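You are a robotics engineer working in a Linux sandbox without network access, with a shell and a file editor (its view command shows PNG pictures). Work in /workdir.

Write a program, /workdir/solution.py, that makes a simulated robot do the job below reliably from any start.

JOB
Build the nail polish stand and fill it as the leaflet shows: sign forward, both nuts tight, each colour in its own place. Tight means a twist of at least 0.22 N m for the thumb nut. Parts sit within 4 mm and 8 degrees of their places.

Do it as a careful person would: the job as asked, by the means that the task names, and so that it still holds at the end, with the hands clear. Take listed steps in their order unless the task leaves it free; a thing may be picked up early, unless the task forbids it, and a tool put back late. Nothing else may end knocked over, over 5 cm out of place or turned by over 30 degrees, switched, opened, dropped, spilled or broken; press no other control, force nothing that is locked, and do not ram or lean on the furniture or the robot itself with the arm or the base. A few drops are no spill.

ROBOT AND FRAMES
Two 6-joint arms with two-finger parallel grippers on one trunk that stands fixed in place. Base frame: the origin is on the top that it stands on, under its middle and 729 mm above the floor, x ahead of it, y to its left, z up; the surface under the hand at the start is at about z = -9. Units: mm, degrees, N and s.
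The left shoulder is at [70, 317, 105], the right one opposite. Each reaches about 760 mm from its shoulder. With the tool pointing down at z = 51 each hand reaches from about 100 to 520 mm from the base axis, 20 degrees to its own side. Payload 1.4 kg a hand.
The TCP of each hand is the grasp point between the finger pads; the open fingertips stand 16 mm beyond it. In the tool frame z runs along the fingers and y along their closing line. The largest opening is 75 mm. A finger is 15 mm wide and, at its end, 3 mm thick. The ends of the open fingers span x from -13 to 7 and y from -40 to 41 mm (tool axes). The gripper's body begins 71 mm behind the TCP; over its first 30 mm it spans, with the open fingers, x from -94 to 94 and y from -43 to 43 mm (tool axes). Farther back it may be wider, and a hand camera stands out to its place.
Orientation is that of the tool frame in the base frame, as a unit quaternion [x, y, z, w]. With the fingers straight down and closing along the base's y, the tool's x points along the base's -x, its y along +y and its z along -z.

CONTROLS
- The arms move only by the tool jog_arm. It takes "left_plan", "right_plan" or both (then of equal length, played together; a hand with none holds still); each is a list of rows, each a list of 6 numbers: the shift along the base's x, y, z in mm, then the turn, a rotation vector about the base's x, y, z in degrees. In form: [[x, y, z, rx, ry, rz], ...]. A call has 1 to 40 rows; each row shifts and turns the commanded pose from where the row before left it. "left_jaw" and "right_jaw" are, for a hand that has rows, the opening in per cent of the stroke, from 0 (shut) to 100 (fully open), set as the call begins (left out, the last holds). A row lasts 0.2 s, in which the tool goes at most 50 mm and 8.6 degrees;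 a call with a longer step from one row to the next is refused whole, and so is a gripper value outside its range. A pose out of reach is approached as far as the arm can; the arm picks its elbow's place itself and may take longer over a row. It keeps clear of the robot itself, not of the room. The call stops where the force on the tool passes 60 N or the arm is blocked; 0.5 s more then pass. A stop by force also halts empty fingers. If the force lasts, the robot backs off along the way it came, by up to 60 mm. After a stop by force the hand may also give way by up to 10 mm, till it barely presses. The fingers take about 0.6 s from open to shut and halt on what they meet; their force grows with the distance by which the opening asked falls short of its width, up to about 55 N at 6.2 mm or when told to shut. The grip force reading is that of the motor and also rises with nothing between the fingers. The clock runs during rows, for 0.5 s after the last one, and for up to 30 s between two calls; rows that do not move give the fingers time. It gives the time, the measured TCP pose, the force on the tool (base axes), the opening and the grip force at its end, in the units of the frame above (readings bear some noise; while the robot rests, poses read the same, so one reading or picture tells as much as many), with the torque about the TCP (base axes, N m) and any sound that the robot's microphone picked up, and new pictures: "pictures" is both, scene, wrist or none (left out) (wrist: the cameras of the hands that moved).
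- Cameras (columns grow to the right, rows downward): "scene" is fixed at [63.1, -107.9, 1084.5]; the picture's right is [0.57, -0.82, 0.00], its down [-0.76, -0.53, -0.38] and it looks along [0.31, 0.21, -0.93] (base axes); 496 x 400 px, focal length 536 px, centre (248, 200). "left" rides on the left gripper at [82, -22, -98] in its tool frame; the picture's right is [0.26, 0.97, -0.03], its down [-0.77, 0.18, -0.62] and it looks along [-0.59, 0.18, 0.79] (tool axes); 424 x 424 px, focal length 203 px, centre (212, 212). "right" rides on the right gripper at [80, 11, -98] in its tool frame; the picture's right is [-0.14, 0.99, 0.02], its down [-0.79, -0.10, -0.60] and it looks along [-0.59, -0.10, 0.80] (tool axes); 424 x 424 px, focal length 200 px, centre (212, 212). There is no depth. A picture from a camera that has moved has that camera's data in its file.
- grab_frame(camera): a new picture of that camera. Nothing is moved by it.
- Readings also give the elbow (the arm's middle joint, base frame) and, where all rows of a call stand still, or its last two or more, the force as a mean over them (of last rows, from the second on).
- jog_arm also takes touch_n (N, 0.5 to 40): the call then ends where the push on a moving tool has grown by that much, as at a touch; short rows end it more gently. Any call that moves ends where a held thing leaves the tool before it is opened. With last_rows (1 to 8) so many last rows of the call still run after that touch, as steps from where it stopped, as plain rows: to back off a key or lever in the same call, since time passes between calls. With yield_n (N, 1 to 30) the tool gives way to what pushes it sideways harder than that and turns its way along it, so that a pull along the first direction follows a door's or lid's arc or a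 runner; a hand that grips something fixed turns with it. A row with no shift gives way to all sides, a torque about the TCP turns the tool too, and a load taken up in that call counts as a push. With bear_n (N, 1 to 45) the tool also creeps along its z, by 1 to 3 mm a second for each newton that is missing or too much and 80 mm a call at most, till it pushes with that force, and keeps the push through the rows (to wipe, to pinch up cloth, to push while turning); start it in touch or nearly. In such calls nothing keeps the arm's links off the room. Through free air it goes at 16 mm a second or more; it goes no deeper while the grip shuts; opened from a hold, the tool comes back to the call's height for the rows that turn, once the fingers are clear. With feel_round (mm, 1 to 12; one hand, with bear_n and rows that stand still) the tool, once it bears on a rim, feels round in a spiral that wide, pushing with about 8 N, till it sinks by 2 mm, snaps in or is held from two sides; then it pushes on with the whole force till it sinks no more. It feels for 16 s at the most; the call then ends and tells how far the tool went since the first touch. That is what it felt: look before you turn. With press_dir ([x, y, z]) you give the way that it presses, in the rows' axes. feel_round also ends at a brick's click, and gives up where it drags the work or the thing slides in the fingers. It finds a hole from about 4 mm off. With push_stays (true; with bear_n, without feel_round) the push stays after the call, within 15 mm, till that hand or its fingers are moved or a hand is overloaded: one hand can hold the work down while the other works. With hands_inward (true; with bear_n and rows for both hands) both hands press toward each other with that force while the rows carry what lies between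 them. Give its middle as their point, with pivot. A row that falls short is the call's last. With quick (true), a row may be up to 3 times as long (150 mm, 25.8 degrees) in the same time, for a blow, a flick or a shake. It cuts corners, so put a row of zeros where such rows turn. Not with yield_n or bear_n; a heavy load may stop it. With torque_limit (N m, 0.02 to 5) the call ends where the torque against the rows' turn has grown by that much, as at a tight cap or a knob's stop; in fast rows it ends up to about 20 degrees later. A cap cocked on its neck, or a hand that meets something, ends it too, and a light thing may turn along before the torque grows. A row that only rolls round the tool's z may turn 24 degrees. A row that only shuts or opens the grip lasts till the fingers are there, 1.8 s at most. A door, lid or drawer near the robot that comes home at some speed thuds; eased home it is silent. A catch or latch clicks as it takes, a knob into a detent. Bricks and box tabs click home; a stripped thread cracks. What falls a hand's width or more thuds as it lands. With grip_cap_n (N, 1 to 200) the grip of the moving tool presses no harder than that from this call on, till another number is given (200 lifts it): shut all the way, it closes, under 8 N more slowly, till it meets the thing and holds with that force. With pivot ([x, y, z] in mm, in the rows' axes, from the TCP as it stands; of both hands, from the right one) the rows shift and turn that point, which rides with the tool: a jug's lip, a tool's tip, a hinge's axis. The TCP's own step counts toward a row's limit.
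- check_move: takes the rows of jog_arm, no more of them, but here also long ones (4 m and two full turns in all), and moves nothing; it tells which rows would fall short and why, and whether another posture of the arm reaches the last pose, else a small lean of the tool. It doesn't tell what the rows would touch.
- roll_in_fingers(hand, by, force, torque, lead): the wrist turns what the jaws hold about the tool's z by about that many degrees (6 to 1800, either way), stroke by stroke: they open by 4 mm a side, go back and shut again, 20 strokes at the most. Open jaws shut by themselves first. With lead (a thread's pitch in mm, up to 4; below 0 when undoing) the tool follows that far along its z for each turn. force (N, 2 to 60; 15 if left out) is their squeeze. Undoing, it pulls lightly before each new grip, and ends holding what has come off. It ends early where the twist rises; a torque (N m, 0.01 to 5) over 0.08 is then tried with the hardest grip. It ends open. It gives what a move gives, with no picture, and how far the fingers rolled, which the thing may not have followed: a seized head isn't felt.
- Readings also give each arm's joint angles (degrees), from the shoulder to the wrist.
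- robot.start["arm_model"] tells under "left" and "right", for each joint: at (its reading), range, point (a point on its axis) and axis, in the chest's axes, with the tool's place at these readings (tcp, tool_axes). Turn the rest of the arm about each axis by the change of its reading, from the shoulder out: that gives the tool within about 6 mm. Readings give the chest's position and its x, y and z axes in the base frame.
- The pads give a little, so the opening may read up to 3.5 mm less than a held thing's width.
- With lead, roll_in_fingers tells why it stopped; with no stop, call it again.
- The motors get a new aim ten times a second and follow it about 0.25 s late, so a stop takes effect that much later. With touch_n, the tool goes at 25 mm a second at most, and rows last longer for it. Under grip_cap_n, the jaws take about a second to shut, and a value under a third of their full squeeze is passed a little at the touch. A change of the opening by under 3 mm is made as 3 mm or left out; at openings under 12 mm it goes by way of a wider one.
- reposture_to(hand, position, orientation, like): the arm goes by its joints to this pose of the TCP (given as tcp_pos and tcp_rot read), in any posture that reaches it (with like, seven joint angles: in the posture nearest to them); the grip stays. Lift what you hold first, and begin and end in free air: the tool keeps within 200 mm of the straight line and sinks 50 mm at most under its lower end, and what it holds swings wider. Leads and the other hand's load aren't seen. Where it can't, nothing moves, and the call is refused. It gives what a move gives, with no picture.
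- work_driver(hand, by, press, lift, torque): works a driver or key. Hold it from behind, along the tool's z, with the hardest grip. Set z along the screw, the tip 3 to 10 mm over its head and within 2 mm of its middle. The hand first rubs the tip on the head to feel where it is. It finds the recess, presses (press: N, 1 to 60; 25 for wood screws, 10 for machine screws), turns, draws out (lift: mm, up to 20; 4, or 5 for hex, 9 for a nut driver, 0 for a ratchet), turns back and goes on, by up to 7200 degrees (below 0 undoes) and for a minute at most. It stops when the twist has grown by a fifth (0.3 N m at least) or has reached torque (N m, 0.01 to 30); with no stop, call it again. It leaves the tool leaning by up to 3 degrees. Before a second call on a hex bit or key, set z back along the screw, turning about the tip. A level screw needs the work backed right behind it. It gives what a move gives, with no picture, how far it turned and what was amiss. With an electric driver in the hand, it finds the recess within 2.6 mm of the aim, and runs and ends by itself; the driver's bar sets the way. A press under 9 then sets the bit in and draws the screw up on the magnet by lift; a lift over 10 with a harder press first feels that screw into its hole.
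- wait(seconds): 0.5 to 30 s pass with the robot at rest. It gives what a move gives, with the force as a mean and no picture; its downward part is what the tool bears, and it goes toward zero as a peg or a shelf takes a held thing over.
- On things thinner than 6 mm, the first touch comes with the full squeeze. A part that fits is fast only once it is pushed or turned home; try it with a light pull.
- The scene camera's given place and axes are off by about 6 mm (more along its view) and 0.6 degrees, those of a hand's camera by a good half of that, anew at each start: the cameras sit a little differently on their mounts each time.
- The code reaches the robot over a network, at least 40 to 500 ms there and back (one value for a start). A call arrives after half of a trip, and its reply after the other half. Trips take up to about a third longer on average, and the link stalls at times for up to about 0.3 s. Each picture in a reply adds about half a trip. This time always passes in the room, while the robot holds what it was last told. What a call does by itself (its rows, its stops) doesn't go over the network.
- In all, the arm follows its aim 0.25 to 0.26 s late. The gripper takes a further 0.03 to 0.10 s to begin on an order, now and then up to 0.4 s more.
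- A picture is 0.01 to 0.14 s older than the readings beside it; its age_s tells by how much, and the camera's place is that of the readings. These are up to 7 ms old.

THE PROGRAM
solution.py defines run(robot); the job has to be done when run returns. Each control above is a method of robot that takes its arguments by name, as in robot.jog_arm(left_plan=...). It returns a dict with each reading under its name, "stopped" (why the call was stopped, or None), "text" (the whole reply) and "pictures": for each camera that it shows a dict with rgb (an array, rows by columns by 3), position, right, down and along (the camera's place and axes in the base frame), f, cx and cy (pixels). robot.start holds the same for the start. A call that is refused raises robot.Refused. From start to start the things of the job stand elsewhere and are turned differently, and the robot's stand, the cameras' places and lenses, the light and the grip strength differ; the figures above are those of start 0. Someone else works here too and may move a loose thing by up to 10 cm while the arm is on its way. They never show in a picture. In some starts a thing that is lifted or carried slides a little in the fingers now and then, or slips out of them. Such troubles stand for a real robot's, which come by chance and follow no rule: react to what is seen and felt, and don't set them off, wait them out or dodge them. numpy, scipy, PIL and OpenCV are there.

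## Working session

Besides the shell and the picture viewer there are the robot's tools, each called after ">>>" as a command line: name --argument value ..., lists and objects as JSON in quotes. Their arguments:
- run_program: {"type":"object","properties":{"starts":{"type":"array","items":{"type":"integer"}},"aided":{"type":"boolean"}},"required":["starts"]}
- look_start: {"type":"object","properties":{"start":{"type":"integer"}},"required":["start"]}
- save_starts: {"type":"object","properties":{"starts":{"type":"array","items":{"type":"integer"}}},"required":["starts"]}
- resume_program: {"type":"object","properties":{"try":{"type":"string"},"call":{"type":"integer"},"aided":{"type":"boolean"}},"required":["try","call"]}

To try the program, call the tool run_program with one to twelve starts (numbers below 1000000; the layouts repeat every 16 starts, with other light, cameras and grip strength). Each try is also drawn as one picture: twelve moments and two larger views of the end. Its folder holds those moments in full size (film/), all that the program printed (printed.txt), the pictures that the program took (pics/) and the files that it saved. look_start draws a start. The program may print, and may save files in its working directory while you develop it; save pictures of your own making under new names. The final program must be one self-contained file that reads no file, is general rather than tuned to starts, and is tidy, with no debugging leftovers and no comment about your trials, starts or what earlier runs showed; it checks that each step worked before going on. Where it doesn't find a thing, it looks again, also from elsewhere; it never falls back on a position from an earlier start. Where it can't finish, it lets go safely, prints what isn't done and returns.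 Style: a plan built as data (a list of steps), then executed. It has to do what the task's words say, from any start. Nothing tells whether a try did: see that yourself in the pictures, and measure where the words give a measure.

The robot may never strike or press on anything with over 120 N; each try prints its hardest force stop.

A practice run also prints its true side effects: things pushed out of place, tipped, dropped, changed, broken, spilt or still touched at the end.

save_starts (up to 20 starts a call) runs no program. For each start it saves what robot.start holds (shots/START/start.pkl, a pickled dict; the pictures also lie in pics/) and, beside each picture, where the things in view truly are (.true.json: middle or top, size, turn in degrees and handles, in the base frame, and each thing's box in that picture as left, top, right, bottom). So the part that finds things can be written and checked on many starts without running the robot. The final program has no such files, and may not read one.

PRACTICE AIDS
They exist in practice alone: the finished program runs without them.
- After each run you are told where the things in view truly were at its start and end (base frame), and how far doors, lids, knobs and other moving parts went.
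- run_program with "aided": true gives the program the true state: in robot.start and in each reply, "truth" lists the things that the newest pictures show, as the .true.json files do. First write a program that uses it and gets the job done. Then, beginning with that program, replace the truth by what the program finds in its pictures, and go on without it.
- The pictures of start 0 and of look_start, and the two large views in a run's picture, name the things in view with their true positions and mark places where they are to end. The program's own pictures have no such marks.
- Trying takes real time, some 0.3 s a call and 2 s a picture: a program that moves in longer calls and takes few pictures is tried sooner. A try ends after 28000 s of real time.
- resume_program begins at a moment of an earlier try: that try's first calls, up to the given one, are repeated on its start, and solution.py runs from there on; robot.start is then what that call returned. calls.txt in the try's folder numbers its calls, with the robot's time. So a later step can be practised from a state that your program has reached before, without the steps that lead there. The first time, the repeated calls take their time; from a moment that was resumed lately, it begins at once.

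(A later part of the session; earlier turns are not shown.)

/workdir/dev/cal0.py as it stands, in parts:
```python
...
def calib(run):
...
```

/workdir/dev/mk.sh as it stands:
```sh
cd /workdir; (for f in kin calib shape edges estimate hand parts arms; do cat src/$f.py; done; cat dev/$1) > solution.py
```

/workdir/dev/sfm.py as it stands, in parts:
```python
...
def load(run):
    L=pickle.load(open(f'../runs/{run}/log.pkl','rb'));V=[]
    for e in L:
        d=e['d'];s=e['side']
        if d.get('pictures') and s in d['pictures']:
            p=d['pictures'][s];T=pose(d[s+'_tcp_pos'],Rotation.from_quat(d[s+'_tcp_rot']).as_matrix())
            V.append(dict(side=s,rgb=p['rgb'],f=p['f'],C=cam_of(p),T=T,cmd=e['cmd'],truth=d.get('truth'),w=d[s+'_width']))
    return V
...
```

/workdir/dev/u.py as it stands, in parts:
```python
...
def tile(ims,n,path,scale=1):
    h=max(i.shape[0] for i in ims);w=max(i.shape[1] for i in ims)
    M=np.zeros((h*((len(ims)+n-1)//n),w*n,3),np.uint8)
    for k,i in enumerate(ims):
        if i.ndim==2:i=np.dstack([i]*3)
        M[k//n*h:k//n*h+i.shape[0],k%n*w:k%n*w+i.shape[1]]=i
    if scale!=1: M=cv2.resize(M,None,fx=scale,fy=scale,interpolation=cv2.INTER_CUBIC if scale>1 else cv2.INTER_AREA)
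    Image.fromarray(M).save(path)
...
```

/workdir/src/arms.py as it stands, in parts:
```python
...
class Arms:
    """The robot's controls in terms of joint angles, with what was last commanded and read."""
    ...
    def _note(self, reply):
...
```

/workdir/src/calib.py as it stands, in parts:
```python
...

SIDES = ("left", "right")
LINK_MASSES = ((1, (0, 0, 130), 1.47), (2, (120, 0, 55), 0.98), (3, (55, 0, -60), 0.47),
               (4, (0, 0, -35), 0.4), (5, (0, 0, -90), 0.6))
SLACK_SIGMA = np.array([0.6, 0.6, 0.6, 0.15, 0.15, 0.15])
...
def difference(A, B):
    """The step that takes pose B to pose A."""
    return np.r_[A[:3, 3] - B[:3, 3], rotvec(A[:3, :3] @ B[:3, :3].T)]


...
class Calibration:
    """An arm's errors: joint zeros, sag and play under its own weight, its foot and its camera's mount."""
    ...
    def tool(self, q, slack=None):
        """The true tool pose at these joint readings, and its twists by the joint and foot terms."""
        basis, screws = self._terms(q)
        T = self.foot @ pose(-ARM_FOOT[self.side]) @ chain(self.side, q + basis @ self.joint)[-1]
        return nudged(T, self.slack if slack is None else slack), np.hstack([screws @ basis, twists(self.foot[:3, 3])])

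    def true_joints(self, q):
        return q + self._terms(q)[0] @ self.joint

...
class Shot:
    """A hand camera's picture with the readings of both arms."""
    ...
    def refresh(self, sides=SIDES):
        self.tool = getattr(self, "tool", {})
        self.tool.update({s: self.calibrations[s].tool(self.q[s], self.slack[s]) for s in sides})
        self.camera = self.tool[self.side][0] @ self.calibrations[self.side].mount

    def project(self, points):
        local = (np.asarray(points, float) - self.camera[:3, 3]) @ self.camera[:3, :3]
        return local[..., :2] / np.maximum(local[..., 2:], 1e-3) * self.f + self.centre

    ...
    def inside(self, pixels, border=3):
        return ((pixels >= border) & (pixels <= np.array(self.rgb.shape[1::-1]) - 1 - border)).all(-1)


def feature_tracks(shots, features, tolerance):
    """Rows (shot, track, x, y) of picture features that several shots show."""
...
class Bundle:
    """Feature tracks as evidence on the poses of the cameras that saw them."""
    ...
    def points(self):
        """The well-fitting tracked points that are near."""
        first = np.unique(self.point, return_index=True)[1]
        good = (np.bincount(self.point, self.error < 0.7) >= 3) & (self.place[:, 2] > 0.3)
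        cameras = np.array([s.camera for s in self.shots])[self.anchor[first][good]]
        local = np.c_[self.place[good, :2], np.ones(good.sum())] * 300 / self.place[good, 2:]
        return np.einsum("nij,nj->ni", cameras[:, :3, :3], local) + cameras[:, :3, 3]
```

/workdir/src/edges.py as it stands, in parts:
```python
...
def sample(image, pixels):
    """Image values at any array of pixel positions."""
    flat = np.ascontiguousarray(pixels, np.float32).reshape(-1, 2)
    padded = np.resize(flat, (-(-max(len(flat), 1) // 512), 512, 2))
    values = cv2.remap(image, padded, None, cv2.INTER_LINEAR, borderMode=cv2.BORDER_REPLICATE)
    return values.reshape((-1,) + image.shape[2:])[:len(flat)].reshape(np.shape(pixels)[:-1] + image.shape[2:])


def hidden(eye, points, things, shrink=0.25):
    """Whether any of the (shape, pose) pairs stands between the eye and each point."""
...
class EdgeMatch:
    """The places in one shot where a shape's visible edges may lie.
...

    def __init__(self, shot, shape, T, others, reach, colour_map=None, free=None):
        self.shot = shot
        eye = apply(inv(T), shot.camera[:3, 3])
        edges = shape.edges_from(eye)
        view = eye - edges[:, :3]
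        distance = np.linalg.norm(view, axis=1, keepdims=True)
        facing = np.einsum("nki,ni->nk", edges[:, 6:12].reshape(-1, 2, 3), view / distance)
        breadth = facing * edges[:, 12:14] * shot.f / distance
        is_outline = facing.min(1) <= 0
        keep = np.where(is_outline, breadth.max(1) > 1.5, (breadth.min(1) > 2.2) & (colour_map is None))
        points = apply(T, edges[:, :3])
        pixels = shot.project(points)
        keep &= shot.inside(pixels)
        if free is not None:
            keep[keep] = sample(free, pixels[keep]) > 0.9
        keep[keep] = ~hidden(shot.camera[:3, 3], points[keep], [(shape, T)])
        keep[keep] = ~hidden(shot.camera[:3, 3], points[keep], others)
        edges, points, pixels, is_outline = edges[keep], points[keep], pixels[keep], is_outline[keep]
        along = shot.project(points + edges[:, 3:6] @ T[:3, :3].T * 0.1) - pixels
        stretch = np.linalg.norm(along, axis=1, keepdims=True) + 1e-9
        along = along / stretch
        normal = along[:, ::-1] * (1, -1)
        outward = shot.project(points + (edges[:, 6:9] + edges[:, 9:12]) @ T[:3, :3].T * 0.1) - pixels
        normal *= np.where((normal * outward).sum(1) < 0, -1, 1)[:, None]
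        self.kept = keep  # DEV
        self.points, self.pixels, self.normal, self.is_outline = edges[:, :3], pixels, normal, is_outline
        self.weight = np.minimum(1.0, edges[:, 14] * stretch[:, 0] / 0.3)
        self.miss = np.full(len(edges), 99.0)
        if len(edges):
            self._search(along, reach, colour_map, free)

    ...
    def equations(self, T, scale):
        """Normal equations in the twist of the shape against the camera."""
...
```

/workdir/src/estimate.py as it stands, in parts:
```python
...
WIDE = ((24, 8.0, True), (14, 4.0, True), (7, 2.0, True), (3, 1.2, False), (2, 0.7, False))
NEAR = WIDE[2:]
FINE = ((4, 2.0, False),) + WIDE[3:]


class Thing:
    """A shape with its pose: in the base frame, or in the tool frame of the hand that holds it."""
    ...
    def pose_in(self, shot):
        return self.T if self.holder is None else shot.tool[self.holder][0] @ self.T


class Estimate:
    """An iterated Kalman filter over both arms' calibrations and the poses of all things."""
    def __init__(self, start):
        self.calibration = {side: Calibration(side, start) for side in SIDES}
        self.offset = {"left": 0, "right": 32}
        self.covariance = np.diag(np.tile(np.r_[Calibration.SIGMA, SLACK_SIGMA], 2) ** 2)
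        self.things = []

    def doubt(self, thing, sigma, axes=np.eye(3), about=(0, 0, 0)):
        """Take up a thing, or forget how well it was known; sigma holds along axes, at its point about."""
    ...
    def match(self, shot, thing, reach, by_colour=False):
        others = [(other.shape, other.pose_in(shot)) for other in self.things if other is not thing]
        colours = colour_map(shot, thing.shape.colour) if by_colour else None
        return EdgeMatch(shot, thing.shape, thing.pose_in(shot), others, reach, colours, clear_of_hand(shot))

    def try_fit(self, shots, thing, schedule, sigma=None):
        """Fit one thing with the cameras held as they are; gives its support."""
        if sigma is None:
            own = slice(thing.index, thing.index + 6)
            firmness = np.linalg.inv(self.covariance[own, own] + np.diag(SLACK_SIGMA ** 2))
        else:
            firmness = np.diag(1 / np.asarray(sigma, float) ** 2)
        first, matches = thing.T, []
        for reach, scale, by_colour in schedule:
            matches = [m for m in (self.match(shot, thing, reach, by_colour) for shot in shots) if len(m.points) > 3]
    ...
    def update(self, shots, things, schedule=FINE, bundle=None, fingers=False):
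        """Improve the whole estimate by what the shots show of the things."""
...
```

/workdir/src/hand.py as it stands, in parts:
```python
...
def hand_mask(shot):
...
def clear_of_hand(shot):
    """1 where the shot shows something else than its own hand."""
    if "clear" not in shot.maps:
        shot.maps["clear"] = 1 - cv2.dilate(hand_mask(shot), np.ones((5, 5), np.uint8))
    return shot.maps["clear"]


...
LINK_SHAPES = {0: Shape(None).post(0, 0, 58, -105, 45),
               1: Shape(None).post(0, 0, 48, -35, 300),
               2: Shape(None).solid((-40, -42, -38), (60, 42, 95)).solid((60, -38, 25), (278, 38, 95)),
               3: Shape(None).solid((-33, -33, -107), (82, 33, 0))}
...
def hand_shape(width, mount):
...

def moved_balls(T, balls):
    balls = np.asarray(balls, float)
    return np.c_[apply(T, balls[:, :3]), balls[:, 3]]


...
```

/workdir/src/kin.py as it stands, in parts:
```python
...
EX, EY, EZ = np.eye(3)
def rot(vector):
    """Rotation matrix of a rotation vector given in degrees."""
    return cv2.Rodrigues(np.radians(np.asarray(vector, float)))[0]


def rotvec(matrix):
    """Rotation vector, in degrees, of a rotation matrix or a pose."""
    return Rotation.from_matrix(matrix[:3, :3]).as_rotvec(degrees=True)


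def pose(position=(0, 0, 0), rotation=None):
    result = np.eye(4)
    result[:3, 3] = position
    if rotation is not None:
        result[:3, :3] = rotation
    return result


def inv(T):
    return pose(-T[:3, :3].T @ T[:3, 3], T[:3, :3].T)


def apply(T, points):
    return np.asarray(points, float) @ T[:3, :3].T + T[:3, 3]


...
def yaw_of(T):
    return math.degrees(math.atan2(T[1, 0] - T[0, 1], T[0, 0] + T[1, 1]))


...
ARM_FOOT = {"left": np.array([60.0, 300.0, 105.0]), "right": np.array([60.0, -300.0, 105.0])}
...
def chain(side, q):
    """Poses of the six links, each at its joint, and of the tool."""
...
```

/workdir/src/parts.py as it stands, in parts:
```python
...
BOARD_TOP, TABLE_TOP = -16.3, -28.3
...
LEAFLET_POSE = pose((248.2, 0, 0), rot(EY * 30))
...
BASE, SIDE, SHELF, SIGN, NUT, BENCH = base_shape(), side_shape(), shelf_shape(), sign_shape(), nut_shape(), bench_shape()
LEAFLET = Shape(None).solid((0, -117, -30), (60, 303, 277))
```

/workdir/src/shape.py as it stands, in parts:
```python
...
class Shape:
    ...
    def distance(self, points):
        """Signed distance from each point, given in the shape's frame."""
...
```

>>> run_program --starts '[96,97,98,99]' --aided true

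```text
start 96: the program ran to its end; ended at 41 s after 13 calls; force stops 0; side effects: none; picture: runs/010_start96/film.png
truly, at the start (base frame, mm): stepped side middle [385.0, 261.0, 85.0], turned 12.0 degrees; stepped side middle [424.0, 255.0, 85.0], turned 6.0 degrees; polish shelf middle [303.0, -195.0, 18.0], turned 98.0 degrees; polish shelf middle [383.0, -162.0, 18.0], turned 95.0 degrees; polish shelf middle [473.0, -143.0, 18.0], turned -82.0 degrees; header sign middle [545.0, -130.0, 34.0], turned -89.0 degrees; display polish bottle middle [393.0, 384.0, 37.0], turned 37.0 degrees; display polish bottle middle [327.0, 475.0, 37.0], turned 44.0 degrees; display polish bottle middle [358.0, 523.0, 37.0], turned 131.0 degrees; display polish bottle middle [236.0, 484.0, 37.0], turned 154.0 degrees; display polish bottle middle [323.0, 433.0, 37.0], turned -95.0 degrees; display polish bottle middle [117.0, 440.0, 37.0], turned 28.0 degrees; display polish bottle middle [396.0, 479.0, 37.0], turned -54.0 degrees; display polish bottle middle [114.0, 395.0, 37.0], turned -89.0 degrees; display polish bottle middle [245.0, 559.0, 37.0], turned 115.0 degrees; display polish bottle middle [281.0, 419.0, 37.0], turned 127.0 degrees
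truly, at the end (base frame, mm): stepped side middle [385.0, 261.0, 85.0], turned 12.0 degrees; stepped side middle [424.0, 255.0, 85.0], turned 6.0 degrees; polish shelf middle [303.0, -195.0, 18.0], turned 98.0 degrees; polish shelf middle [383.0, -162.0, 18.0], turned 95.0 degrees; polish shelf middle [473.0, -143.0, 18.0], turned -82.0 degrees; header sign middle [545.0, -130.0, 34.0], turned -89.0 degrees; display polish bottle middle [393.0, 384.0, 37.0], turned 37.0 degrees; display polish bottle middle [327.0, 475.0, 37.0], turned 44.0 degrees; display polish bottle middle [358.0, 523.0, 37.0], turned 131.0 degrees; display polish bottle middle [236.0, 484.0, 37.0], turned 154.0 degrees; display polish bottle middle [323.0, 433.0, 37.0], turned -95.0 degrees; display polish bottle middle [117.0, 440.0, 37.0], turned 28.0 degrees; display polish bottle middle [396.0, 479.0, 37.0], turned -54.0 degrees; display polish bottle middle [114.0, 395.0, 37.0], turned -89.0 degrees; display polish bottle middle [245.0, 559.0, 37.0], turned 115.0 degrees; display polish bottle middle [281.0, 419.0, 37.0], turned 127.0 degrees

start 97: the program ran to its end; ended at 43 s after 13 calls; force stops 0; side effects: none; picture: runs/010_start97/film.png
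truly, at the start (base frame, mm): stepped side middle [454.0, 74.0, 86.0], turned -3.0 degrees; stepped side middle [499.0, 85.0, 86.0], turned -1.0 degrees; polish shelf middle [280.0, -342.0, 19.0], turned 87.0 degrees; polish shelf middle [345.0, -339.0, 19.0], turned 85.0 degrees; polish shelf middle [420.0, -359.0, 19.0], turned -100.0 degrees; header sign middle [498.0, -334.0, 35.0], turned -92.0 degrees; display polish bottle middle [325.0, 376.0, 38.0], turned 25.0 degrees; display polish bottle middle [510.0, 189.0, 38.0], turned 59.0 degrees; display polish bottle middle [419.0, 401.0, 38.0], turned 88.0 degrees; display polish bottle middle [506.0, 398.0, 38.0], turned -159.0 degrees; display polish bottle middle [523.0, 327.0, 38.0], turned 104.0 degrees; display polish bottle middle [240.0, 385.0, 38.0], turned -114.0 degrees; display polish bottle middle [452.0, 221.0, 38.0], turned 69.0 degrees; display polish bottle middle [437.0, 331.0, 38.0], turned 110.0 degrees; display polish bottle middle [313.0, 326.0, 38.0], turned 169.0 degrees; display polish bottle middle [424.0, 261.0, 38.0], turned 107.0 degrees
truly, at the end (base frame, mm): stepped side middle [454.0, 74.0, 86.0], turned -3.0 degrees; stepped side middle [499.0, 85.0, 86.0], turned -1.0 degrees; polish shelf middle [280.0, -342.0, 19.0], turned 87.0 degrees; polish shelf middle [345.0, -339.0, 19.0], turned 85.0 degrees; polish shelf middle [420.0, -359.0, 19.0], turned -100.0 degrees; header sign middle [498.0, -334.0, 35.0], turned -92.0 degrees; display polish bottle middle [325.0, 376.0, 38.0], turned 25.0 degrees; display polish bottle middle [510.0, 189.0, 38.0], turned 59.0 degrees; display polish bottle middle [419.0, 401.0, 38.0], turned 88.0 degrees; display polish bottle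 middle [506.0, 398.0, 38.0], turned -159.0 degrees; display polish bottle middle [523.0, 327.0, 38.0], turned 104.0 degrees; display polish bottle middle [240.0, 385.0, 38.0], turned -114.0 degrees; display polish bottle middle [452.0, 221.0, 38.0], turned 69.0 degrees; display polish bottle middle [437.0, 331.0, 38.0], turned 110.0 degrees; display polish bottle middle [313.0, 326.0, 38.0], turned 169.0 degrees; display polish bottle middle [424.0, 261.0, 38.0], turned 107.0 degrees

start 98: the program ran to its end; ended at 40 s after 13 calls; force stops 0; side effects: none; picture: runs/010_start98/film.png
truly, at the start (base frame, mm): stepped side middle [425.0, 160.0, 89.0], turned -1.0 degrees; stepped side middle [464.0, 157.0, 89.0], turned -5.0 degrees; polish shelf middle [248.0, -273.0, 23.0], turned 79.0 degrees; polish shelf middle [339.0, -264.0, 23.0], turned 90.0 degrees; polish shelf middle [397.0, -281.0, 23.0], turned 87.0 degrees; header sign middle [474.0, -249.0, 38.0], turned 84.0 degrees; display polish bottle middle [203.0, 467.0, 42.0], turned -100.0 degrees; display polish bottle middle [327.0, 371.0, 42.0], turned 144.0 degrees; display polish bottle middle [241.0, 400.0, 42.0], turned 133.0 degrees; display polish bottle middle [197.0, 396.0, 42.0], turned 66.0 degrees; display polish bottle middle [325.0, 412.0, 42.0], turned 108.0 degrees; display polish bottle middle [430.0, 439.0, 42.0], turned -79.0 degrees; display polish bottle middle [378.0, 489.0, 42.0], turned -1.0 degrees; display polish bottle middle [397.0, 340.0, 42.0], turned -164.0 degrees; display polish bottle middle [495.0, 375.0, 42.0], turned 99.0 degrees; display polish bottle middle [374.0, 409.0, 42.0], turned -38.0 degrees
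truly, at the end (base frame, mm): stepped side middle [425.0, 160.0, 89.0], turned -1.0 degrees; stepped side middle [464.0, 157.0, 89.0], turned -5.0 degrees; polish shelf middle [248.0, -273.0, 23.0], turned 79.0 degrees; polish shelf middle [339.0, -264.0, 23.0], turned 90.0 degrees; polish shelf middle [397.0, -281.0, 23.0], turned 87.0 degrees; header sign middle [474.0, -249.0, 38.0], turned 84.0 degrees; display polish bottle middle [203.0, 467.0, 42.0], turned -100.0 degrees; display polish bottle middle [327.0, 371.0, 42.0], turned 144.0 degrees; display polish bottle middle [241.0, 400.0, 42.0], turned 133.0 degrees; display polish bottle middle [197.0, 396.0, 42.0], turned 66.0 degrees; display polish bottle middle [325.0, 412.0, 42.0], turned 108.0 degrees; display polish bottle middle [430.0, 439.0, 42.0], turned -79.0 degrees; display polish bottle middle [378.0, 489.0, 42.0], turned -1.0 degrees; display polish bottle middle [397.0, 340.0, 42.0], turned -164.0 degrees; display polish bottle middle [495.0, 375.0, 42.0], turned 99.0 degrees; display polish bottle middle [374.0, 409.0, 42.0], turned -38.0 degrees

start 99: the program ran to its end; ended at 42 s after 13 calls; force stops 0; side effects: none; picture: runs/010_start99/film.png
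truly, at the start (base frame, mm): stepped side middle [397.0, 107.0, 84.0], turned 2.0 degrees; stepped side middle [456.0, 115.0, 84.0], turned 4.0 degrees; polish shelf middle [285.0, -308.0, 18.0], turned 88.0 degrees; polish shelf middle [354.0, -331.0, 18.0], turned -97.0 degrees; polish shelf middle [433.0, -319.0, 18.0], turned 92.0 degrees; header sign middle [496.0, -296.0, 33.0], turned 100.0 degrees; display polish bottle middle [421.0, 449.0, 37.0], turned 19.0 degrees; display polish bottle middle [387.0, 262.0, 37.0], turned 64.0 degrees; display polish bottle middle [262.0, 391.0, 37.0], turned 27.0 degrees; display polish bottle middle [405.0, 353.0, 37.0], turned 90.0 degrees; display polish bottle middle [454.0, 294.0, 37.0], turned 118.0 degrees; display polish bottle middle [180.0, 295.0, 37.0], turned 128.0 degrees; display polish bottle middle [340.0, 421.0, 37.0], turned 58.0 degrees; display polish bottle middle [317.0, 376.0, 37.0], turned 2.0 degrees; display polish bottle middle [266.0, 284.0, 37.0], turned -1.0 degrees; display polish bottle middle [460.0, 380.0, 37.0], turned 24.0 degrees
truly, at the end (base frame, mm): stepped side middle [397.0, 107.0, 84.0], turned 2.0 degrees; stepped side middle [456.0, 115.0, 84.0], turned 4.0 degrees; polish shelf middle [285.0, -308.0, 18.0], turned 88.0 degrees; polish shelf middle [354.0, -331.0, 18.0], turned -97.0 degrees; polish shelf middle [433.0, -319.0, 18.0], turned 92.0 degrees; header sign middle [496.0, -296.0, 33.0], turned 100.0 degrees; display polish bottle middle [421.0, 449.0, 37.0], turned 19.0 degrees; display polish bottle middle [387.0, 262.0, 37.0], turned 64.0 degrees; display polish bottle middle [262.0, 391.0, 37.0], turned 27.0 degrees; display polish bottle middle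 [405.0, 353.0, 37.0], turned 90.0 degrees; display polish bottle middle [454.0, 294.0, 37.0], turned 118.0 degrees; display polish bottle middle [180.0, 295.0, 37.0], turned 128.0 degrees; display polish bottle middle [340.0, 421.0, 37.0], turned 58.0 degrees; display polish bottle middle [317.0, 376.0, 37.0], turned 2.0 degrees; display polish bottle middle [266.0, 284.0, 37.0], turned -1.0 degrees; display polish bottle middle [460.0, 380.0, 37.0], turned 24.0 degrees
```

```bash
cd /workdir/dev
cat >> u.py <<'E'
import glob
def slog(n): return pickle.load(open(glob.glob(f'/workdir/runs/0[01][09]_start{n}/log.pkl')[0],'rb'))
E
cat > m8.py <<'E'
from u import *
L=slog(106)
tile([d['pictures'][s]['rgb'][::-1,::-1] for s in('left','right') for d in L[2:]],6,'../v/a.png',.6)
tile([slog(n)[10]['pictures']['left']['rgb'][300::-1,::-1] for n in range(96,112)],4,'../v/b.png',.9)
E
python3 m8.py
```

```text
(no output)
```

View /workdir/v/a.png

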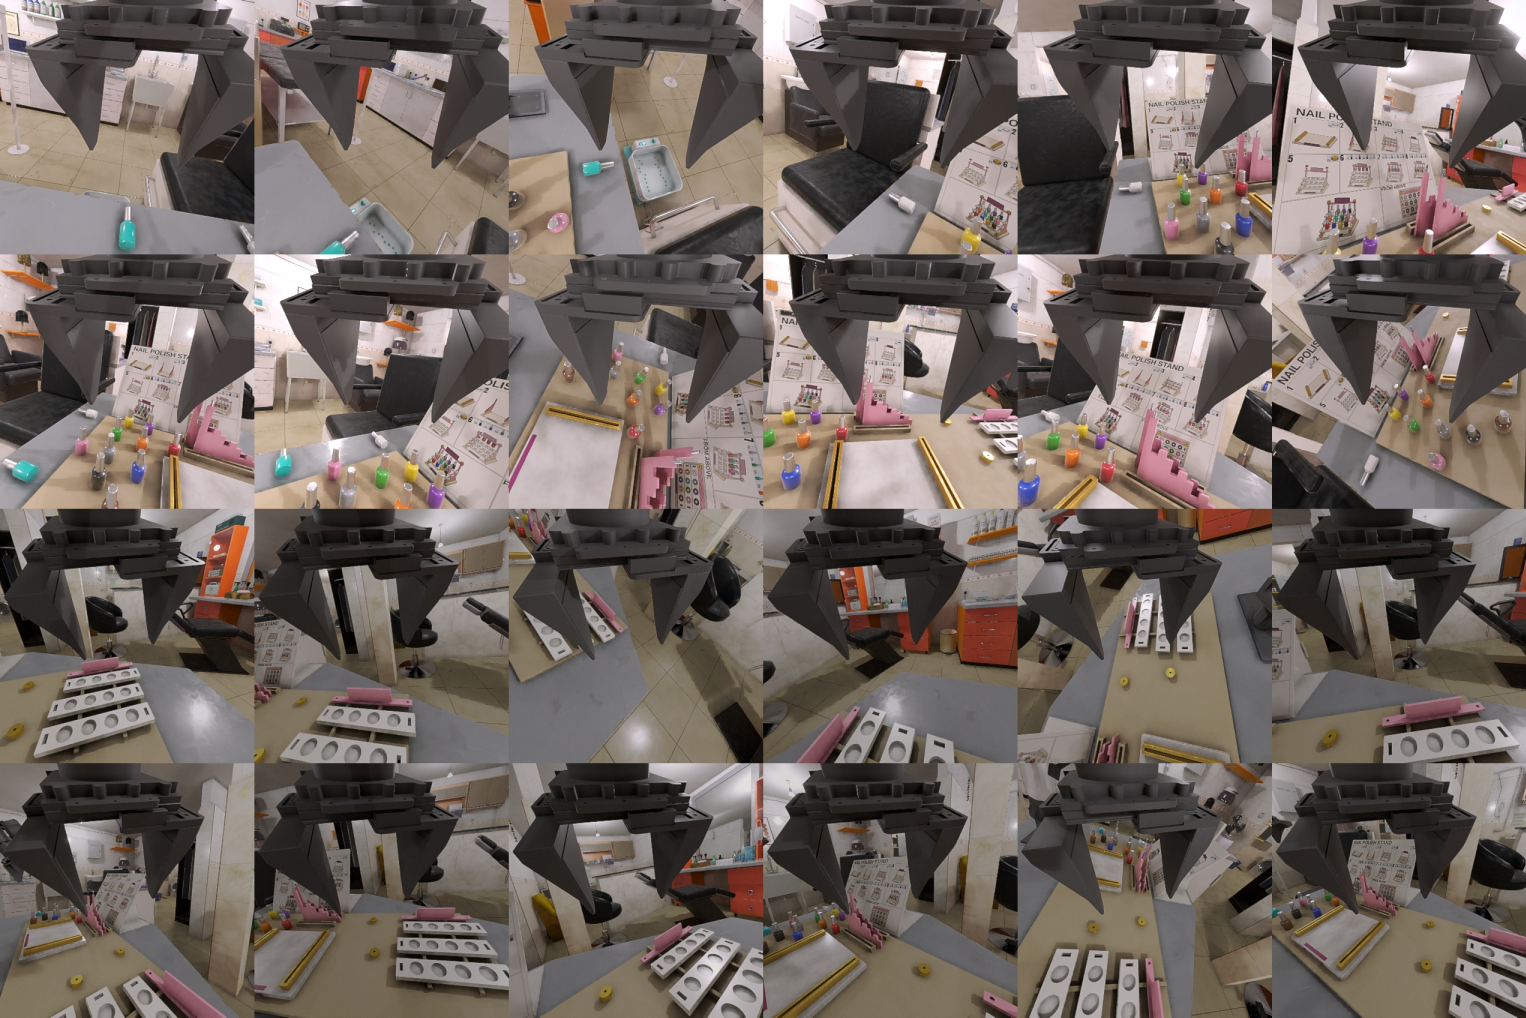

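View /workdir/v/b.png

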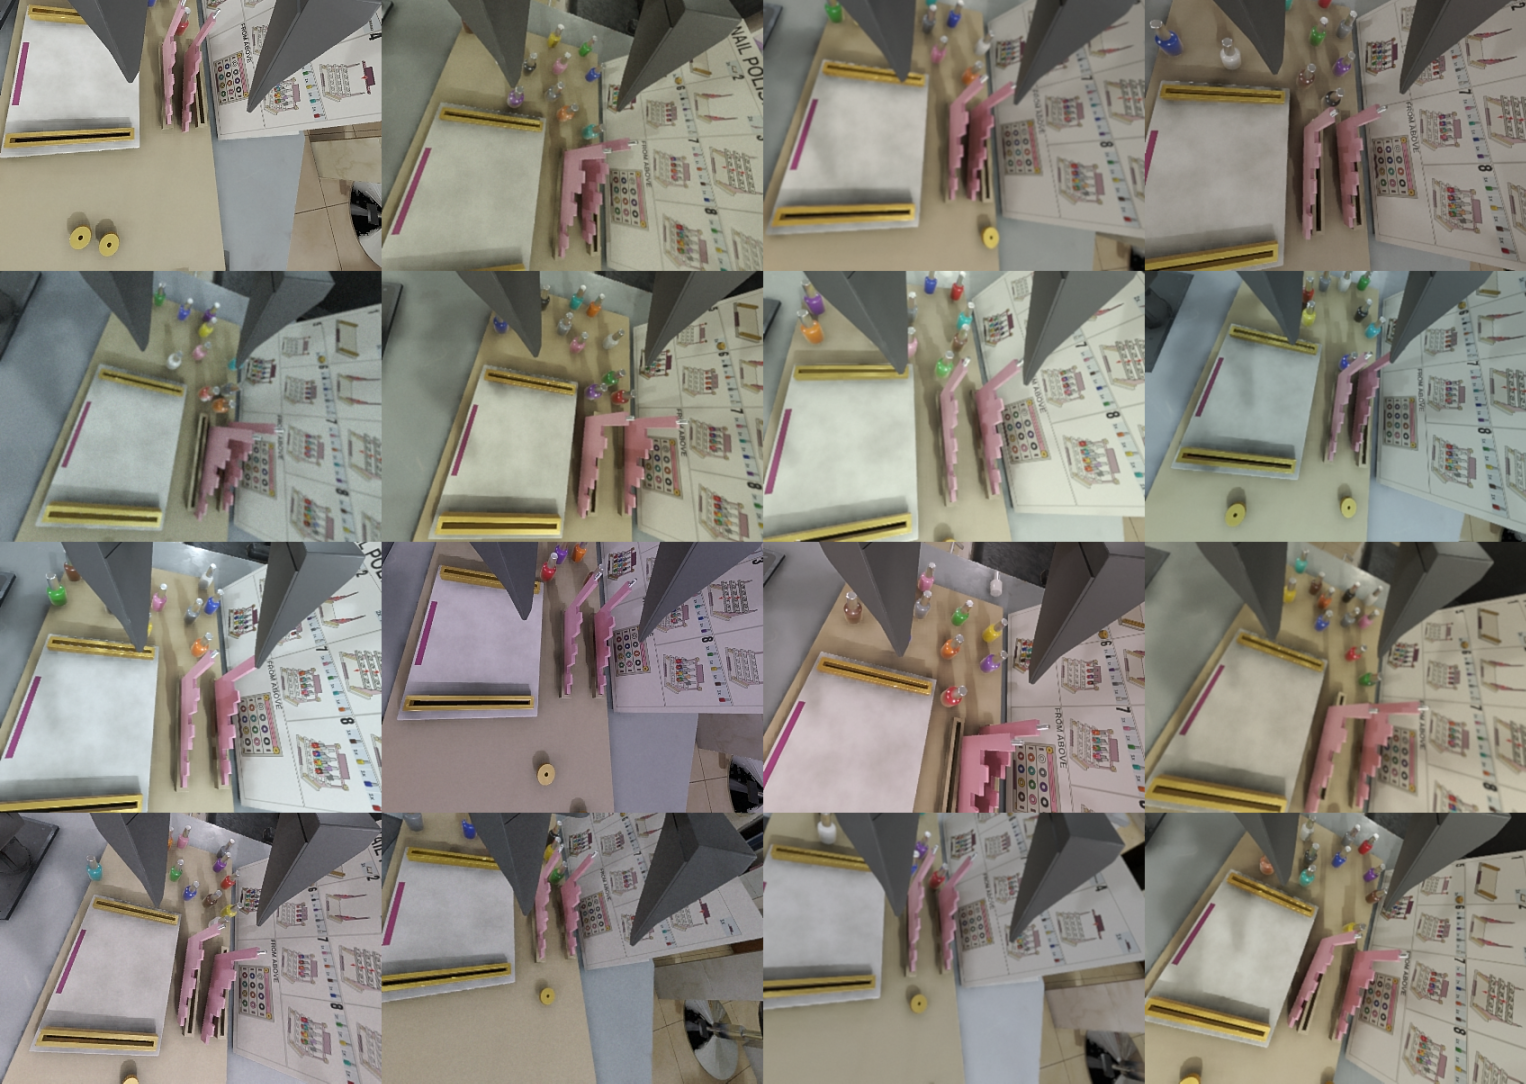

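```bash
cd /workdir && cat > src/find.py <<'E'


# ---------------------------------------------------------------- finding things in pictures

def features_of(shot):
    sift = cv2.SIFT_create(700, contrastThreshold=0.015, enable_precise_upscale=True)
    mask = cv2.erode(clear_of_hand(shot), np.ones((13, 13), np.uint8))
    spots, looks = sift.detectAndCompute(cv2.cvtColor(shot.rgb, cv2.COLOR_RGB2GRAY), mask)
    if looks is None:
        return np.zeros((0, 2)), np.zeros((0, 128), np.float32)
    return np.array([spot.pt for spot in spots]), np.sqrt(looks / looks.sum(1, keepdims=True))


def tones(shot, rgb):
    """Redness, blueness and lightness (logarithms) against the grey of the shot's own hand."""
    if "grey" not in shot.maps:
        hand = cv2.erode(hand_mask(shot), np.ones((11, 11), np.uint8)) > 0
        shot.maps["grey"] = np.log(np.median(shot.rgb[hand], axis=0) + 6).astype(np.float32)
    logs = np.log(np.asarray(rgb, np.float32) + 6) - shot.maps["grey"]
    return np.stack([logs[..., 0] - logs[..., 1], logs[..., 2] - logs[..., 1], logs.max(-1)], -1)


def colour_map(shot, colour):
    """How much each pixel looks like one of the kit's materials, from 0 to 1."""
    if colour == "dark":
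        return -np.log(shot.rgb.max(2) + np.float32(10))
    if colour not in shot.maps:
        red, blue, light = np.moveaxis(tones(shot, cv2.GaussianBlur(shot.rgb, (0, 0), 0.7)), -1, 0)
        margins = {"pink": (red - 0.17, blue + 0.04),
                   "gold": (-blue - 0.42, 0.36 - red, red + 0.05),
                   "white": (blue + 0.12, 0.13 - np.abs(red), 0.2 - blue)}[colour]
        shot.maps[colour] = np.uint8(255 * np.clip(np.min(margins, 0) / 0.1 + 0.5, 0, 1))
    return shot.maps[colour] / np.float32(255)


def colour_share(shots, colour, points):
    """In what share of the shots that see it each point has the colour."""
    total, count = 0, 0.7
    for shot in shots:
        pixels = shot.project(points)
        seen = shot.inside(pixels) * sample(clear_of_hand(shot), pixels)
        total, count = total + seen * sample(colour_map(shot, colour), pixels), count + seen
    return total / count


def grid(low, high, step):
    xs, ys = np.arange(low[0], high[0] + step / 2, step), np.arange(low[1], high[1] + step / 2, step)
    return np.stack(np.meshgrid(xs, ys, 0, indexing="ij"), -1)[:, :, 0]


def peaks(scores, size, count):
    """Indices of the highest local maxima, best first."""
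    spots = np.argwhere(scores == ndimage.maximum_filter(scores, size, mode=("wrap", "nearest", "nearest")))
    return spots[np.argsort(-scores[tuple(spots.T)])[:count]]


def by_colour(shots, shape, levels, ground, area, yaws, count, step=3.0):
    """Likely (score, pose) pairs of a shape upright on a ground frame, from its cuts at some levels."""
    cells = grid(*area, step)
    shares = [colour_share(shots, shape.colour, apply(ground, cells + EZ * z)).astype(np.float32) for z in levels]
    reach = step * math.ceil((np.linalg.norm(shape.half[:2]) + 15) / step)
    patch = grid((-reach, -reach), (reach, reach), step)
    scores = np.zeros((len(yaws),) + cells.shape[:2], np.float32)
    for z, share in zip(levels, shares):
        cut = shape.distance((patch + EZ * z).reshape(-1, 3)).reshape(patch.shape[:2]) < 1
        away = ndimage.distance_transform_edt(~cut) * step
        rim = (away > 5) & (away < 14)
        kernel = np.float32(cut / cut.sum() - 0.7 * rim / rim.sum()) / len(levels)
        for k, yaw in enumerate(yaws):
            turn = cv2.getRotationMatrix2D((reach / step, reach / step), float(yaw), 1)
            scores[k] += cv2.filter2D(share, -1, cv2.warpAffine(kernel, turn, kernel.shape), borderType=cv2.BORDER_CONSTANT)
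    return [(scores[k, i, j], ground @ pose(cells[i, j], rot(EZ * yaws[k]))) for k, i, j in peaks(scores, 5, count)]


def slopes(shot):
    """Each pixel's edge direction (doubled angle), scaled by how clear the edge is."""
    logs = np.log(cv2.GaussianBlur(shot.rgb.astype(np.float32), (0, 0), 0.7) + 15)
    x, y = cv2.Sobel(logs, -1, 1, 0) / 8, cv2.Sobel(logs, -1, 0, 1) / 8
    tensor = np.dstack([(x * x - y * y).sum(2), 2 * (x * y).sum(2), (x * x + y * y).sum(2)])
    tensor = cv2.GaussianBlur(tensor, (0, 0), 0.6)
    return tensor[..., :2] / (tensor[..., 2:] + 0.05 ** 2)


def by_edges(shots, shape, rests, ground, area, others, count, step=2.5, block=24):
    """Likely (score, pose) pairs of a small shape in any of its rest poses on a ground frame."""
    cells = grid(*area, step)
    total, weight = np.zeros((2, len(rests)) + cells.shape[:2], np.float32)
    for shot in shots:
        field = np.dstack([slopes(shot), np.ones(shot.rgb.shape[:2], np.float32)]) * clear_of_hand(shot)[..., None]
        field[[0, -1]] = field[:, [0, -1]] = 0
        for i, j in np.ndindex(*-(-np.array(cells.shape[:2]) // block)):
            part = np.s_[i * block:(i + 1) * block, j * block:(j + 1) * block]
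            spots = apply(ground, cells[part] + EZ * apply(rests[0], shape.centre)[2])
            shown = sample(field, shot.project(spots))[..., 2] > 0
            if not shown.any() or np.linalg.norm(spots[0, 0] - shot.camera[:3, 3]) > 2.7 * shot.f:
                continue
            shown[shown] = ~hidden(shot.camera[:3, 3], spots[shown], others)
            for k, rest in enumerate(rests):
                T = ground @ pose(cells[part].mean((0, 1))) @ rest
                edges = EdgeMatch(shot, shape, T, [], 0, border=-999)
                some = np.s_[::max(1, len(edges.points) // 20)]
                (x, y), points = edges.normal[some].T, apply(T, edges.points[some])
                seen = sample(field, shot.project((spots[shown] - spots.mean((0, 1)))[:, None] + points))
                agree = np.maximum(seen[..., 0] * (x * x - y * y) + seen[..., 1] * 2 * x * y, 0)
                total[k][part][shown] += agree ** 2 @ edges.weight[some]
                weight[k][part][shown] += seen[..., 2] @ edges.weight[some]
    scores = total / (weight + 4)
    return [(scores[k, i, j], ground @ pose(cells[i, j]) @ rests[k]) for k, i, j in peaks(scores, (3, 7, 7), count)]
E
python3 - <<'E'
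s=open('/workdir/src/edges.py').read()
s=s.replace("colour_map=None, free=None):","colour_map=None, free=None, border=3):").replace("shot.inside(pixels)","shot.inside(pixels, border)").replace("        if len(edges):\n","        if len(edges) and reach:\n").replace("        self.kept = keep  # DEV\n","")
open('/workdir/src/edges.py','w').write(s)
E
cat > dev/lib.py <<'E'
import os;os.environ['OPENBLAS_NUM_THREADS']='1'
import sys
from u import *
for f in 'kin calib shape edges estimate hand parts arms find'.split():exec(compile(open(f'/workdir/src/{f}.py').read(),f'/workdir/src/{f}.py','exec'))
cv2.setNumThreads(1)
def draw(E,v,things=None,s=2,crop=None):
    v.refresh();im=cv2.resize(v.rgb,None,fx=s,fy=s,interpolation=cv2.INTER_CUBIC)
    for t in things or E.things:
        m=E.match(v,t,2)
        if not len(m.points):continue
        m.equations(t.pose_in(v),.6)
        for p,e in zip(m.pixels,m.miss):cv2.circle(im,tuple(np.round((p+.5)*s-.5).astype(int)),1,(0,255,0) if abs(e)<.5 else (0,80,255) if abs(e)<1 else (255,0,0),-1)
    return im[::-1,::-1]
E
cat > dev/d1.py <<'E'
from lib import *
for n in map(int,sys.argv[1:]):
    L=slog(n);E=Estimate(L[0]);A=Arms(type('R',(),dict(start=L[0])),E);S=[];t0=time.process_time()
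    for d in L[1:]:
        A._note(d)
        if d.get('pictures'):S+=[Shot(d,s,E.calibration) for s in SIDES]
    E.update(S[:8],[],((10,3.,True),(5,1.5,True),(2,.7,False)),fingers=True)
    for v in S:v.maps={};v.refresh()
    F=[features_of(v) for v in S];P0=E.covariance.copy()
    for tol,scales in((.2,(8,4,2,1)),(.012,(1,.6))):
        E.covariance=P0.copy();B=Bundle(S,feature_tracks(S,F,tol));E.update(S,[],[(0,s,False) for s in scales],B)
    t1=time.process_time()
    c=sum([by_colour(S,BASE,[10],pose(EZ*z),((100,-150),(550,480)),np.arange(-90,90,4),1) for z in(0,12,24,36,48)],[])
    sc,T=max(c,key=lambda a:a[0]);b=Thing('base',BASE,T);E.doubt(b,[20,20,20,1.5,1.5,5]);s=E.try_fit(S,b,WIDE[1:])
    print(n,len(B.error),'%.2f'%(B.error<1).mean(),np.array([a for a,_ in c]),b.T[:3,3],rotvec(b.T),difference(b.T,T)[:3],s,'t %.1f %.1f'%(t1-t0,time.process_time()-t1),flush=True)
    for v in S:v.maps={}
    pickle.dump((E,S,B,A.q,[d['truth'] for d in L if 'truth' in d]),open(f'/tmp/c{n}.pkl','wb'))
E
cd dev; rm -f *.cal *.geo *.sfm geo2.pkl; (python3 d1.py $(seq 96 103) & python3 d1.py $(seq 104 111); wait)
```

```text
104 2321 0.80 [0.26 0.63 0.3  0.16 0.14] [278.89 165.63  16.72] [ 0.2   0.85 -0.56] [-1.11  0.63  4.72] [2269.24 2373.69] t 2.4 1.2
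96 2976 0.80 [0.32 0.53 0.26 0.17 0.13] [239.36 240.22  16.05] [ 0.82  1.34 12.06] [-1.64  0.22  4.05] [1379.26 2414.95] t 2.9 1.2
105 2593 0.77 [0.2  0.49 0.58 0.21 0.15] [285.76 223.08  22.94] [0.06 1.08 4.34] [-0.24 -1.92 -1.06] [3144.88 3394.56] t 3.1 1.2
97 2816 0.78 [0.37 0.64 0.33 0.15 0.12] [317.7   98.54  15.78] [ 0.15  0.7  -2.54] [-1.3  -0.46  3.78] [2962.51 3513.63] t 2.9 1.2
106 2386 0.79 [0.36 0.65 0.53 0.24 0.16] [312.23 109.83  17.92] [-0.21  0.7  -3.11] [-0.77 -1.17  5.92] [2307.12 2574.73] t 2.8 1.1
98 2405 0.83 [0.21 0.69 0.4  0.17 0.13] [281.28 178.26  19.61] [ 0.47  0.67 -0.93] [-1.72 -1.74  7.61] [2427.82 3106.07] t 2.6 1.2
107 2663 0.78 [0.21 0.51 0.65 0.28 0.19] [337.42 129.61  23.61] [  0.07   0.69 -10.84] [ 0.42 -2.39 -0.39] [3089.05 3461.09] t 2.7 1.2
99 3040 0.79 [0.46 0.7  0.37 0.16 0.13] [281.04 123.6   13.39] [0.14 0.74 2.73] [-1.96  0.6   1.39] [2608.78 3047.29] t 3.1 1.2
108 1990 0.78 [0.29 0.64 0.36 0.16 0.14] [317.18 136.2   17.95] [ 0.33  0.28 -1.85] [-1.82 -1.8   5.95] [2911.07 3108.46] t 2.4 1.2
100 2565 0.76 [0.26 0.69 0.38 0.15 0.13] [331.44  89.61  17.37] [ 0.26  0.52 -6.76] [-2.56 -0.39  5.37] [3252.98 3714.84] t 2.9 1.2
109 2668 0.78 [0.22 0.46 0.61 0.29 0.17] [255.16 241.67  23.67] [ 0.44  0.52 13.7 ] [-0.84 -1.33 -0.33] [1917.31 2250.65] t 3.1 1.2
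101 2688 0.79 [0.37 0.67 0.42 0.18 0.14] [331.55  98.51  15.91] [  0.13   0.54 -12.29] [ 0.55 -0.49  3.91] [3108.32 3474.61] t 2.9 1.2
110 3077 0.83 [0.26 0.58 0.38 0.17 0.15] [259.   245.07  20.41] [ 0.33  0.61 12.71] [-0.   -3.93  8.41] [1686.69 1858.04] t 2.8 1.1
102 2368 0.82 [0.49 0.48 0.31 0.19 0.17] [276.48 169.11   9.37] [1.46 1.22 6.14] [-0.52 -4.89  9.37] [1186.17 2424.03] t 2.6 1.1
111 2691 0.78 [0.25 0.69 0.52 0.2  0.14] [304.77 128.07  18.71] [  0.21   0.95 -10.52] [-2.23 -0.93  6.71] [3224.08 3422.6 ] t 2.7 1.2
103 2783 0.80 [0.19 0.53 0.58 0.22 0.14] [276.38 167.51  22.23] [ 0.09  1.14 -4.75] [ 2.38 -0.49 -1.77] [3461.94 3849.08] t 3.0 1.2
```

```bash
cd /workdir && python3 - <<'E'
s=open('/workdir/src/estimate.py').read()
s=s.replace("""        others = [(other.shape, other.pose_in(shot)) for other in self.things if other is not thing]
        colours = colour_map(shot, thing.shape.colour) if by_colour else None
        return EdgeMatch(shot, thing.shape, thing.pose_in(shot), others, reach, colours, clear_of_hand(shot))
""","""        colours = colour_map(shot, thing.shape.colour) if by_colour else None
        return EdgeMatch(shot, thing.shape, thing.pose_in(shot), self.blockers(shot, thing), reach, colours,
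                         clear_of_hand(shot))

    def blockers(self, shot, thing=None):
        \"\"\"The (shape, pose) pairs that may hide a thing in a shot.\"\"\"
        side = OTHER[shot.side]
        if "arm" not in shot.maps:
            shot.maps["arm"] = arm_solids(self.calibration[side], shot.q[side], shot.width[side])
        others = [(other.shape, other.pose_in(shot)) for other in self.things if other is not thing]
        return others + self.fixtures + shot.maps["arm"]
""").replace("        self.things = []\n","        self.things, self.fixtures = [], []\n")
s=s.replace("FINE = ((4, 2.0, False),) + WIDE[3:]","FINE = ((4, 2.0, False),) + WIDE[3:]\nROUGH = ((8, 4.0, False),) + FINE")
open('/workdir/src/estimate.py','w').write(s)
s=open('/workdir/src/calib.py').read()
s=s.replace('SIDES = ("left", "right")\n','SIDES = ("left", "right")\nOTHER = {"left": "right", "right": "left"}\n')
open('/workdir/src/calib.py','w').write(s)
s=open('/workdir/src/hand.py').read()
s=s.replace('''def moved_balls(''','''def arm_solids(calibration, q, width):
    """The (shape, pose) pairs of an arm with its hand."""
    frames = chain(calibration.side, calibration.true_joints(q))
    links = [(shape, frames[link]) for link, shape in LINK_SHAPES.items()]
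    return links + [(hand_shape(width, calibration.mount), calibration.tool(q)[0])]


def moved_balls(''')
open('/workdir/src/hand.py','w').write(s)
E
cat > dev/d2.py <<'E'
from lib import *
def best_shots(S,p,n=8):
    c=[(np.linalg.norm(v.camera[:3,3]-p),i) for i,v in enumerate(S) if v.inside(v.project(p)) and sample(clear_of_hand(v),v.project([p]))[0]]
    return [S[i] for _,i in sorted(c)[:n]]
def choose(E,S,name,shape,cands,sigma,count,sched=FINE):
    out=[]
    for k in range(count):
        res=[]
        for sc,T in cands:
            t=Thing(name,shape,T)
            if any(np.linalg.norm((inv(o.T)@T)[:2,3]/(shape.half[:2]+5))<1 for o in out):continue
            s=E.try_fit(best_shots(S,apply(T,shape.centre)),t,sched,sigma)
            if any(np.linalg.norm((inv(o.T)@t.T)[:2,3]/(shape.half[:2]+5))<1 for o in out):continue
            res.append((s[0]/(s[1]+20),sc,t))
        if not res:break
        r=max(res,key=lambda a:a[0]);t=r[2];t.sc=(round(r[0],2),round(float(r[1]),2),[i for i,c in enumerate(cands) if c[0]==r[1]][0]);E.doubt(t,sigma);out.append(t)
    return out
for n in map(int,sys.argv[1:]):
    E,S,B,q,tr=pickle.load(open(f'/tmp/c{n}.pkl','rb'));b=E.things[0];t0=time.process_time()
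    sg=np.r_[Calibration.SIGMA,SLACK_SIGMA];sg[14:20]=[1,1,1,.05,.05,.05];P0=np.diag(np.tile(sg,2)**2)
    for s in SIDES:E.calibration[s].foot=pose(ARM_FOOT[s])
    E.covariance[:64,:64]=P0;b.T=pose(b.T[:3,3],rot(EZ*yaw_of(b.T)));E.doubt(b,[30,30,30,.01,.01,5]);sb=E.update(S,[b],WIDE[1:],B,True)[b]
    E.fixtures=[(BENCH,b.T),(LEAFLET,b.T@LEAFLET_POSE)];G=b.T@pose(EZ*BOARD_TOP);G2=G@pose(EZ*10);AREA=((-130,-600),(250,340))
    sides=choose(E,S,'side',SIDE,by_colour(S,SIDE,(35,60,100),G,((-130,-250),(260,250)),np.arange(0,360,5),8),[8,8,3,4,4,6],2,ROUGH)
    sh=choose(E,S,'shelf',SHELF,by_colour(S,SHELF,(10,),G2,((-130,-600),(250,-200)),np.arange(-90,90,4),6),[8,8,2,1,1,6],3,WIDE[2:])
    sg=choose(E,S,'sign',SIGN,by_colour(S,SIGN,(5,30),G2,((-130,-600),(260,-200)),np.arange(-90,90,4),2),[8,8,2,1,1,6],1,WIDE[1:])
    E.covariance[:64,:]=0;E.covariance[:,:64]=0;E.covariance[:64,:64]=P0;E.doubt(b,[30,30,30,.01,.01,5]);sup=E.update(S,E.things,FINE,B,True);E.fixtures=[(BENCH,b.T),(LEAFLET,b.T@LEAFLET_POSE)]
    o=f'{n} base {sup[b][0]/sup[b][1]:.2f} t {time.process_time()-t0:.1f}'
    T=sum(tr,[])
    for t in E.things[1:]:
        c=apply(t.T,t.shape.centre);d=min((c-x['centre'] for x in T if t.name in x['name']),key=np.linalg.norm)
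        o+=f'\n   {t.name} {t.sc} {sup[t][0]/sup[t][1]:.2f} {d.round(0)} tilt {np.degrees(t.T[2,:2]).round(1)}' if t.name=='side' or sup[t][0]/sup[t][1]<.8 else f' | {d.round(0)}'
    print(o.replace('np.float64',''),flush=True)
    for v in S:v.maps={}
    pickle.dump((E,S,B,q,tr),open(f'/tmp/d{n}.pkl','wb'))
E
cd dev; (python3 d2.py $(seq 96 103) & python3 d2.py $(seq 104 111); wait)
```

```text
Traceback (most recent call last):
  File "/workdir/dev/d2.py", line 22, in <module>
    E.covariance[:64,:64]=P0;b.T=pose(b.T[:3,3],rot(EZ*yaw_of(b.T)));E.doubt(b,[30,30,30,.01,.01,5]);sb=E.update(S,[b],WIDE[1:],B,True)[b]
                                                                                                        ~~~~~~~~^^^^^^^^^^^^^^^^^^^^^^^
  File "/workdir/src/estimate.py", line 124, in update
    pairs = [(thing, self.match(shot, thing, reach, by_colour)) for shot in shots for thing in things]
                     ~~~~~~~~~~^^^^^^^^^^^^^^^^^^^^^^^^^^^^^^^
  File "/workdir/src/estimate.py", line 57, in match
    return EdgeMatch(shot, thing.shape, thing.pose_in(shot), self.blockers(shot, thing), reach, colours,
                                                             ~~~~~~~~~~~~~^^^^^^^^^^^^^
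  File "/workdir/src/estimate.py", line 66, in blockers
    return others + self.fixtures + shot.maps["arm"]
                    ^^^^^^^^^^^^^
AttributeError: 'Estimate' object has no attribute 'fixtures'
Traceback (most recent call last):
  File "/workdir/dev/d2.py", line 22, in <module>
    E.covariance[:64,:64]=P0;b.T=pose(b.T[:3,3],rot(EZ*yaw_of(b.T)));E.doubt(b,[30,30,30,.01,.01,5]);sb=E.update(S,[b],WIDE[1:],B,True)[b]
                                                                                                        ~~~~~~~~^^^^^^^^^^^^^^^^^^^^^^^
  File "/workdir/src/estimate.py", line 124, in update
    pairs = [(thing, self.match(shot, thing, reach, by_colour)) for shot in shots for thing in things]
                     ~~~~~~~~~~^^^^^^^^^^^^^^^^^^^^^^^^^^^^^^^
  File "/workdir/src/estimate.py", line 57, in match
    return EdgeMatch(shot, thing.shape, thing.pose_in(shot), self.blockers(shot, thing), reach, colours,
                                                             ~~~~~~~~~~~~~^^^^^^^^^^^^^
  File "/workdir/src/estimate.py", line 66, in blockers
    return others + self.fixtures + shot.maps["arm"]
                    ^^^^^^^^^^^^^
AttributeError: 'Estimate' object has no attribute 'fixtures'
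```

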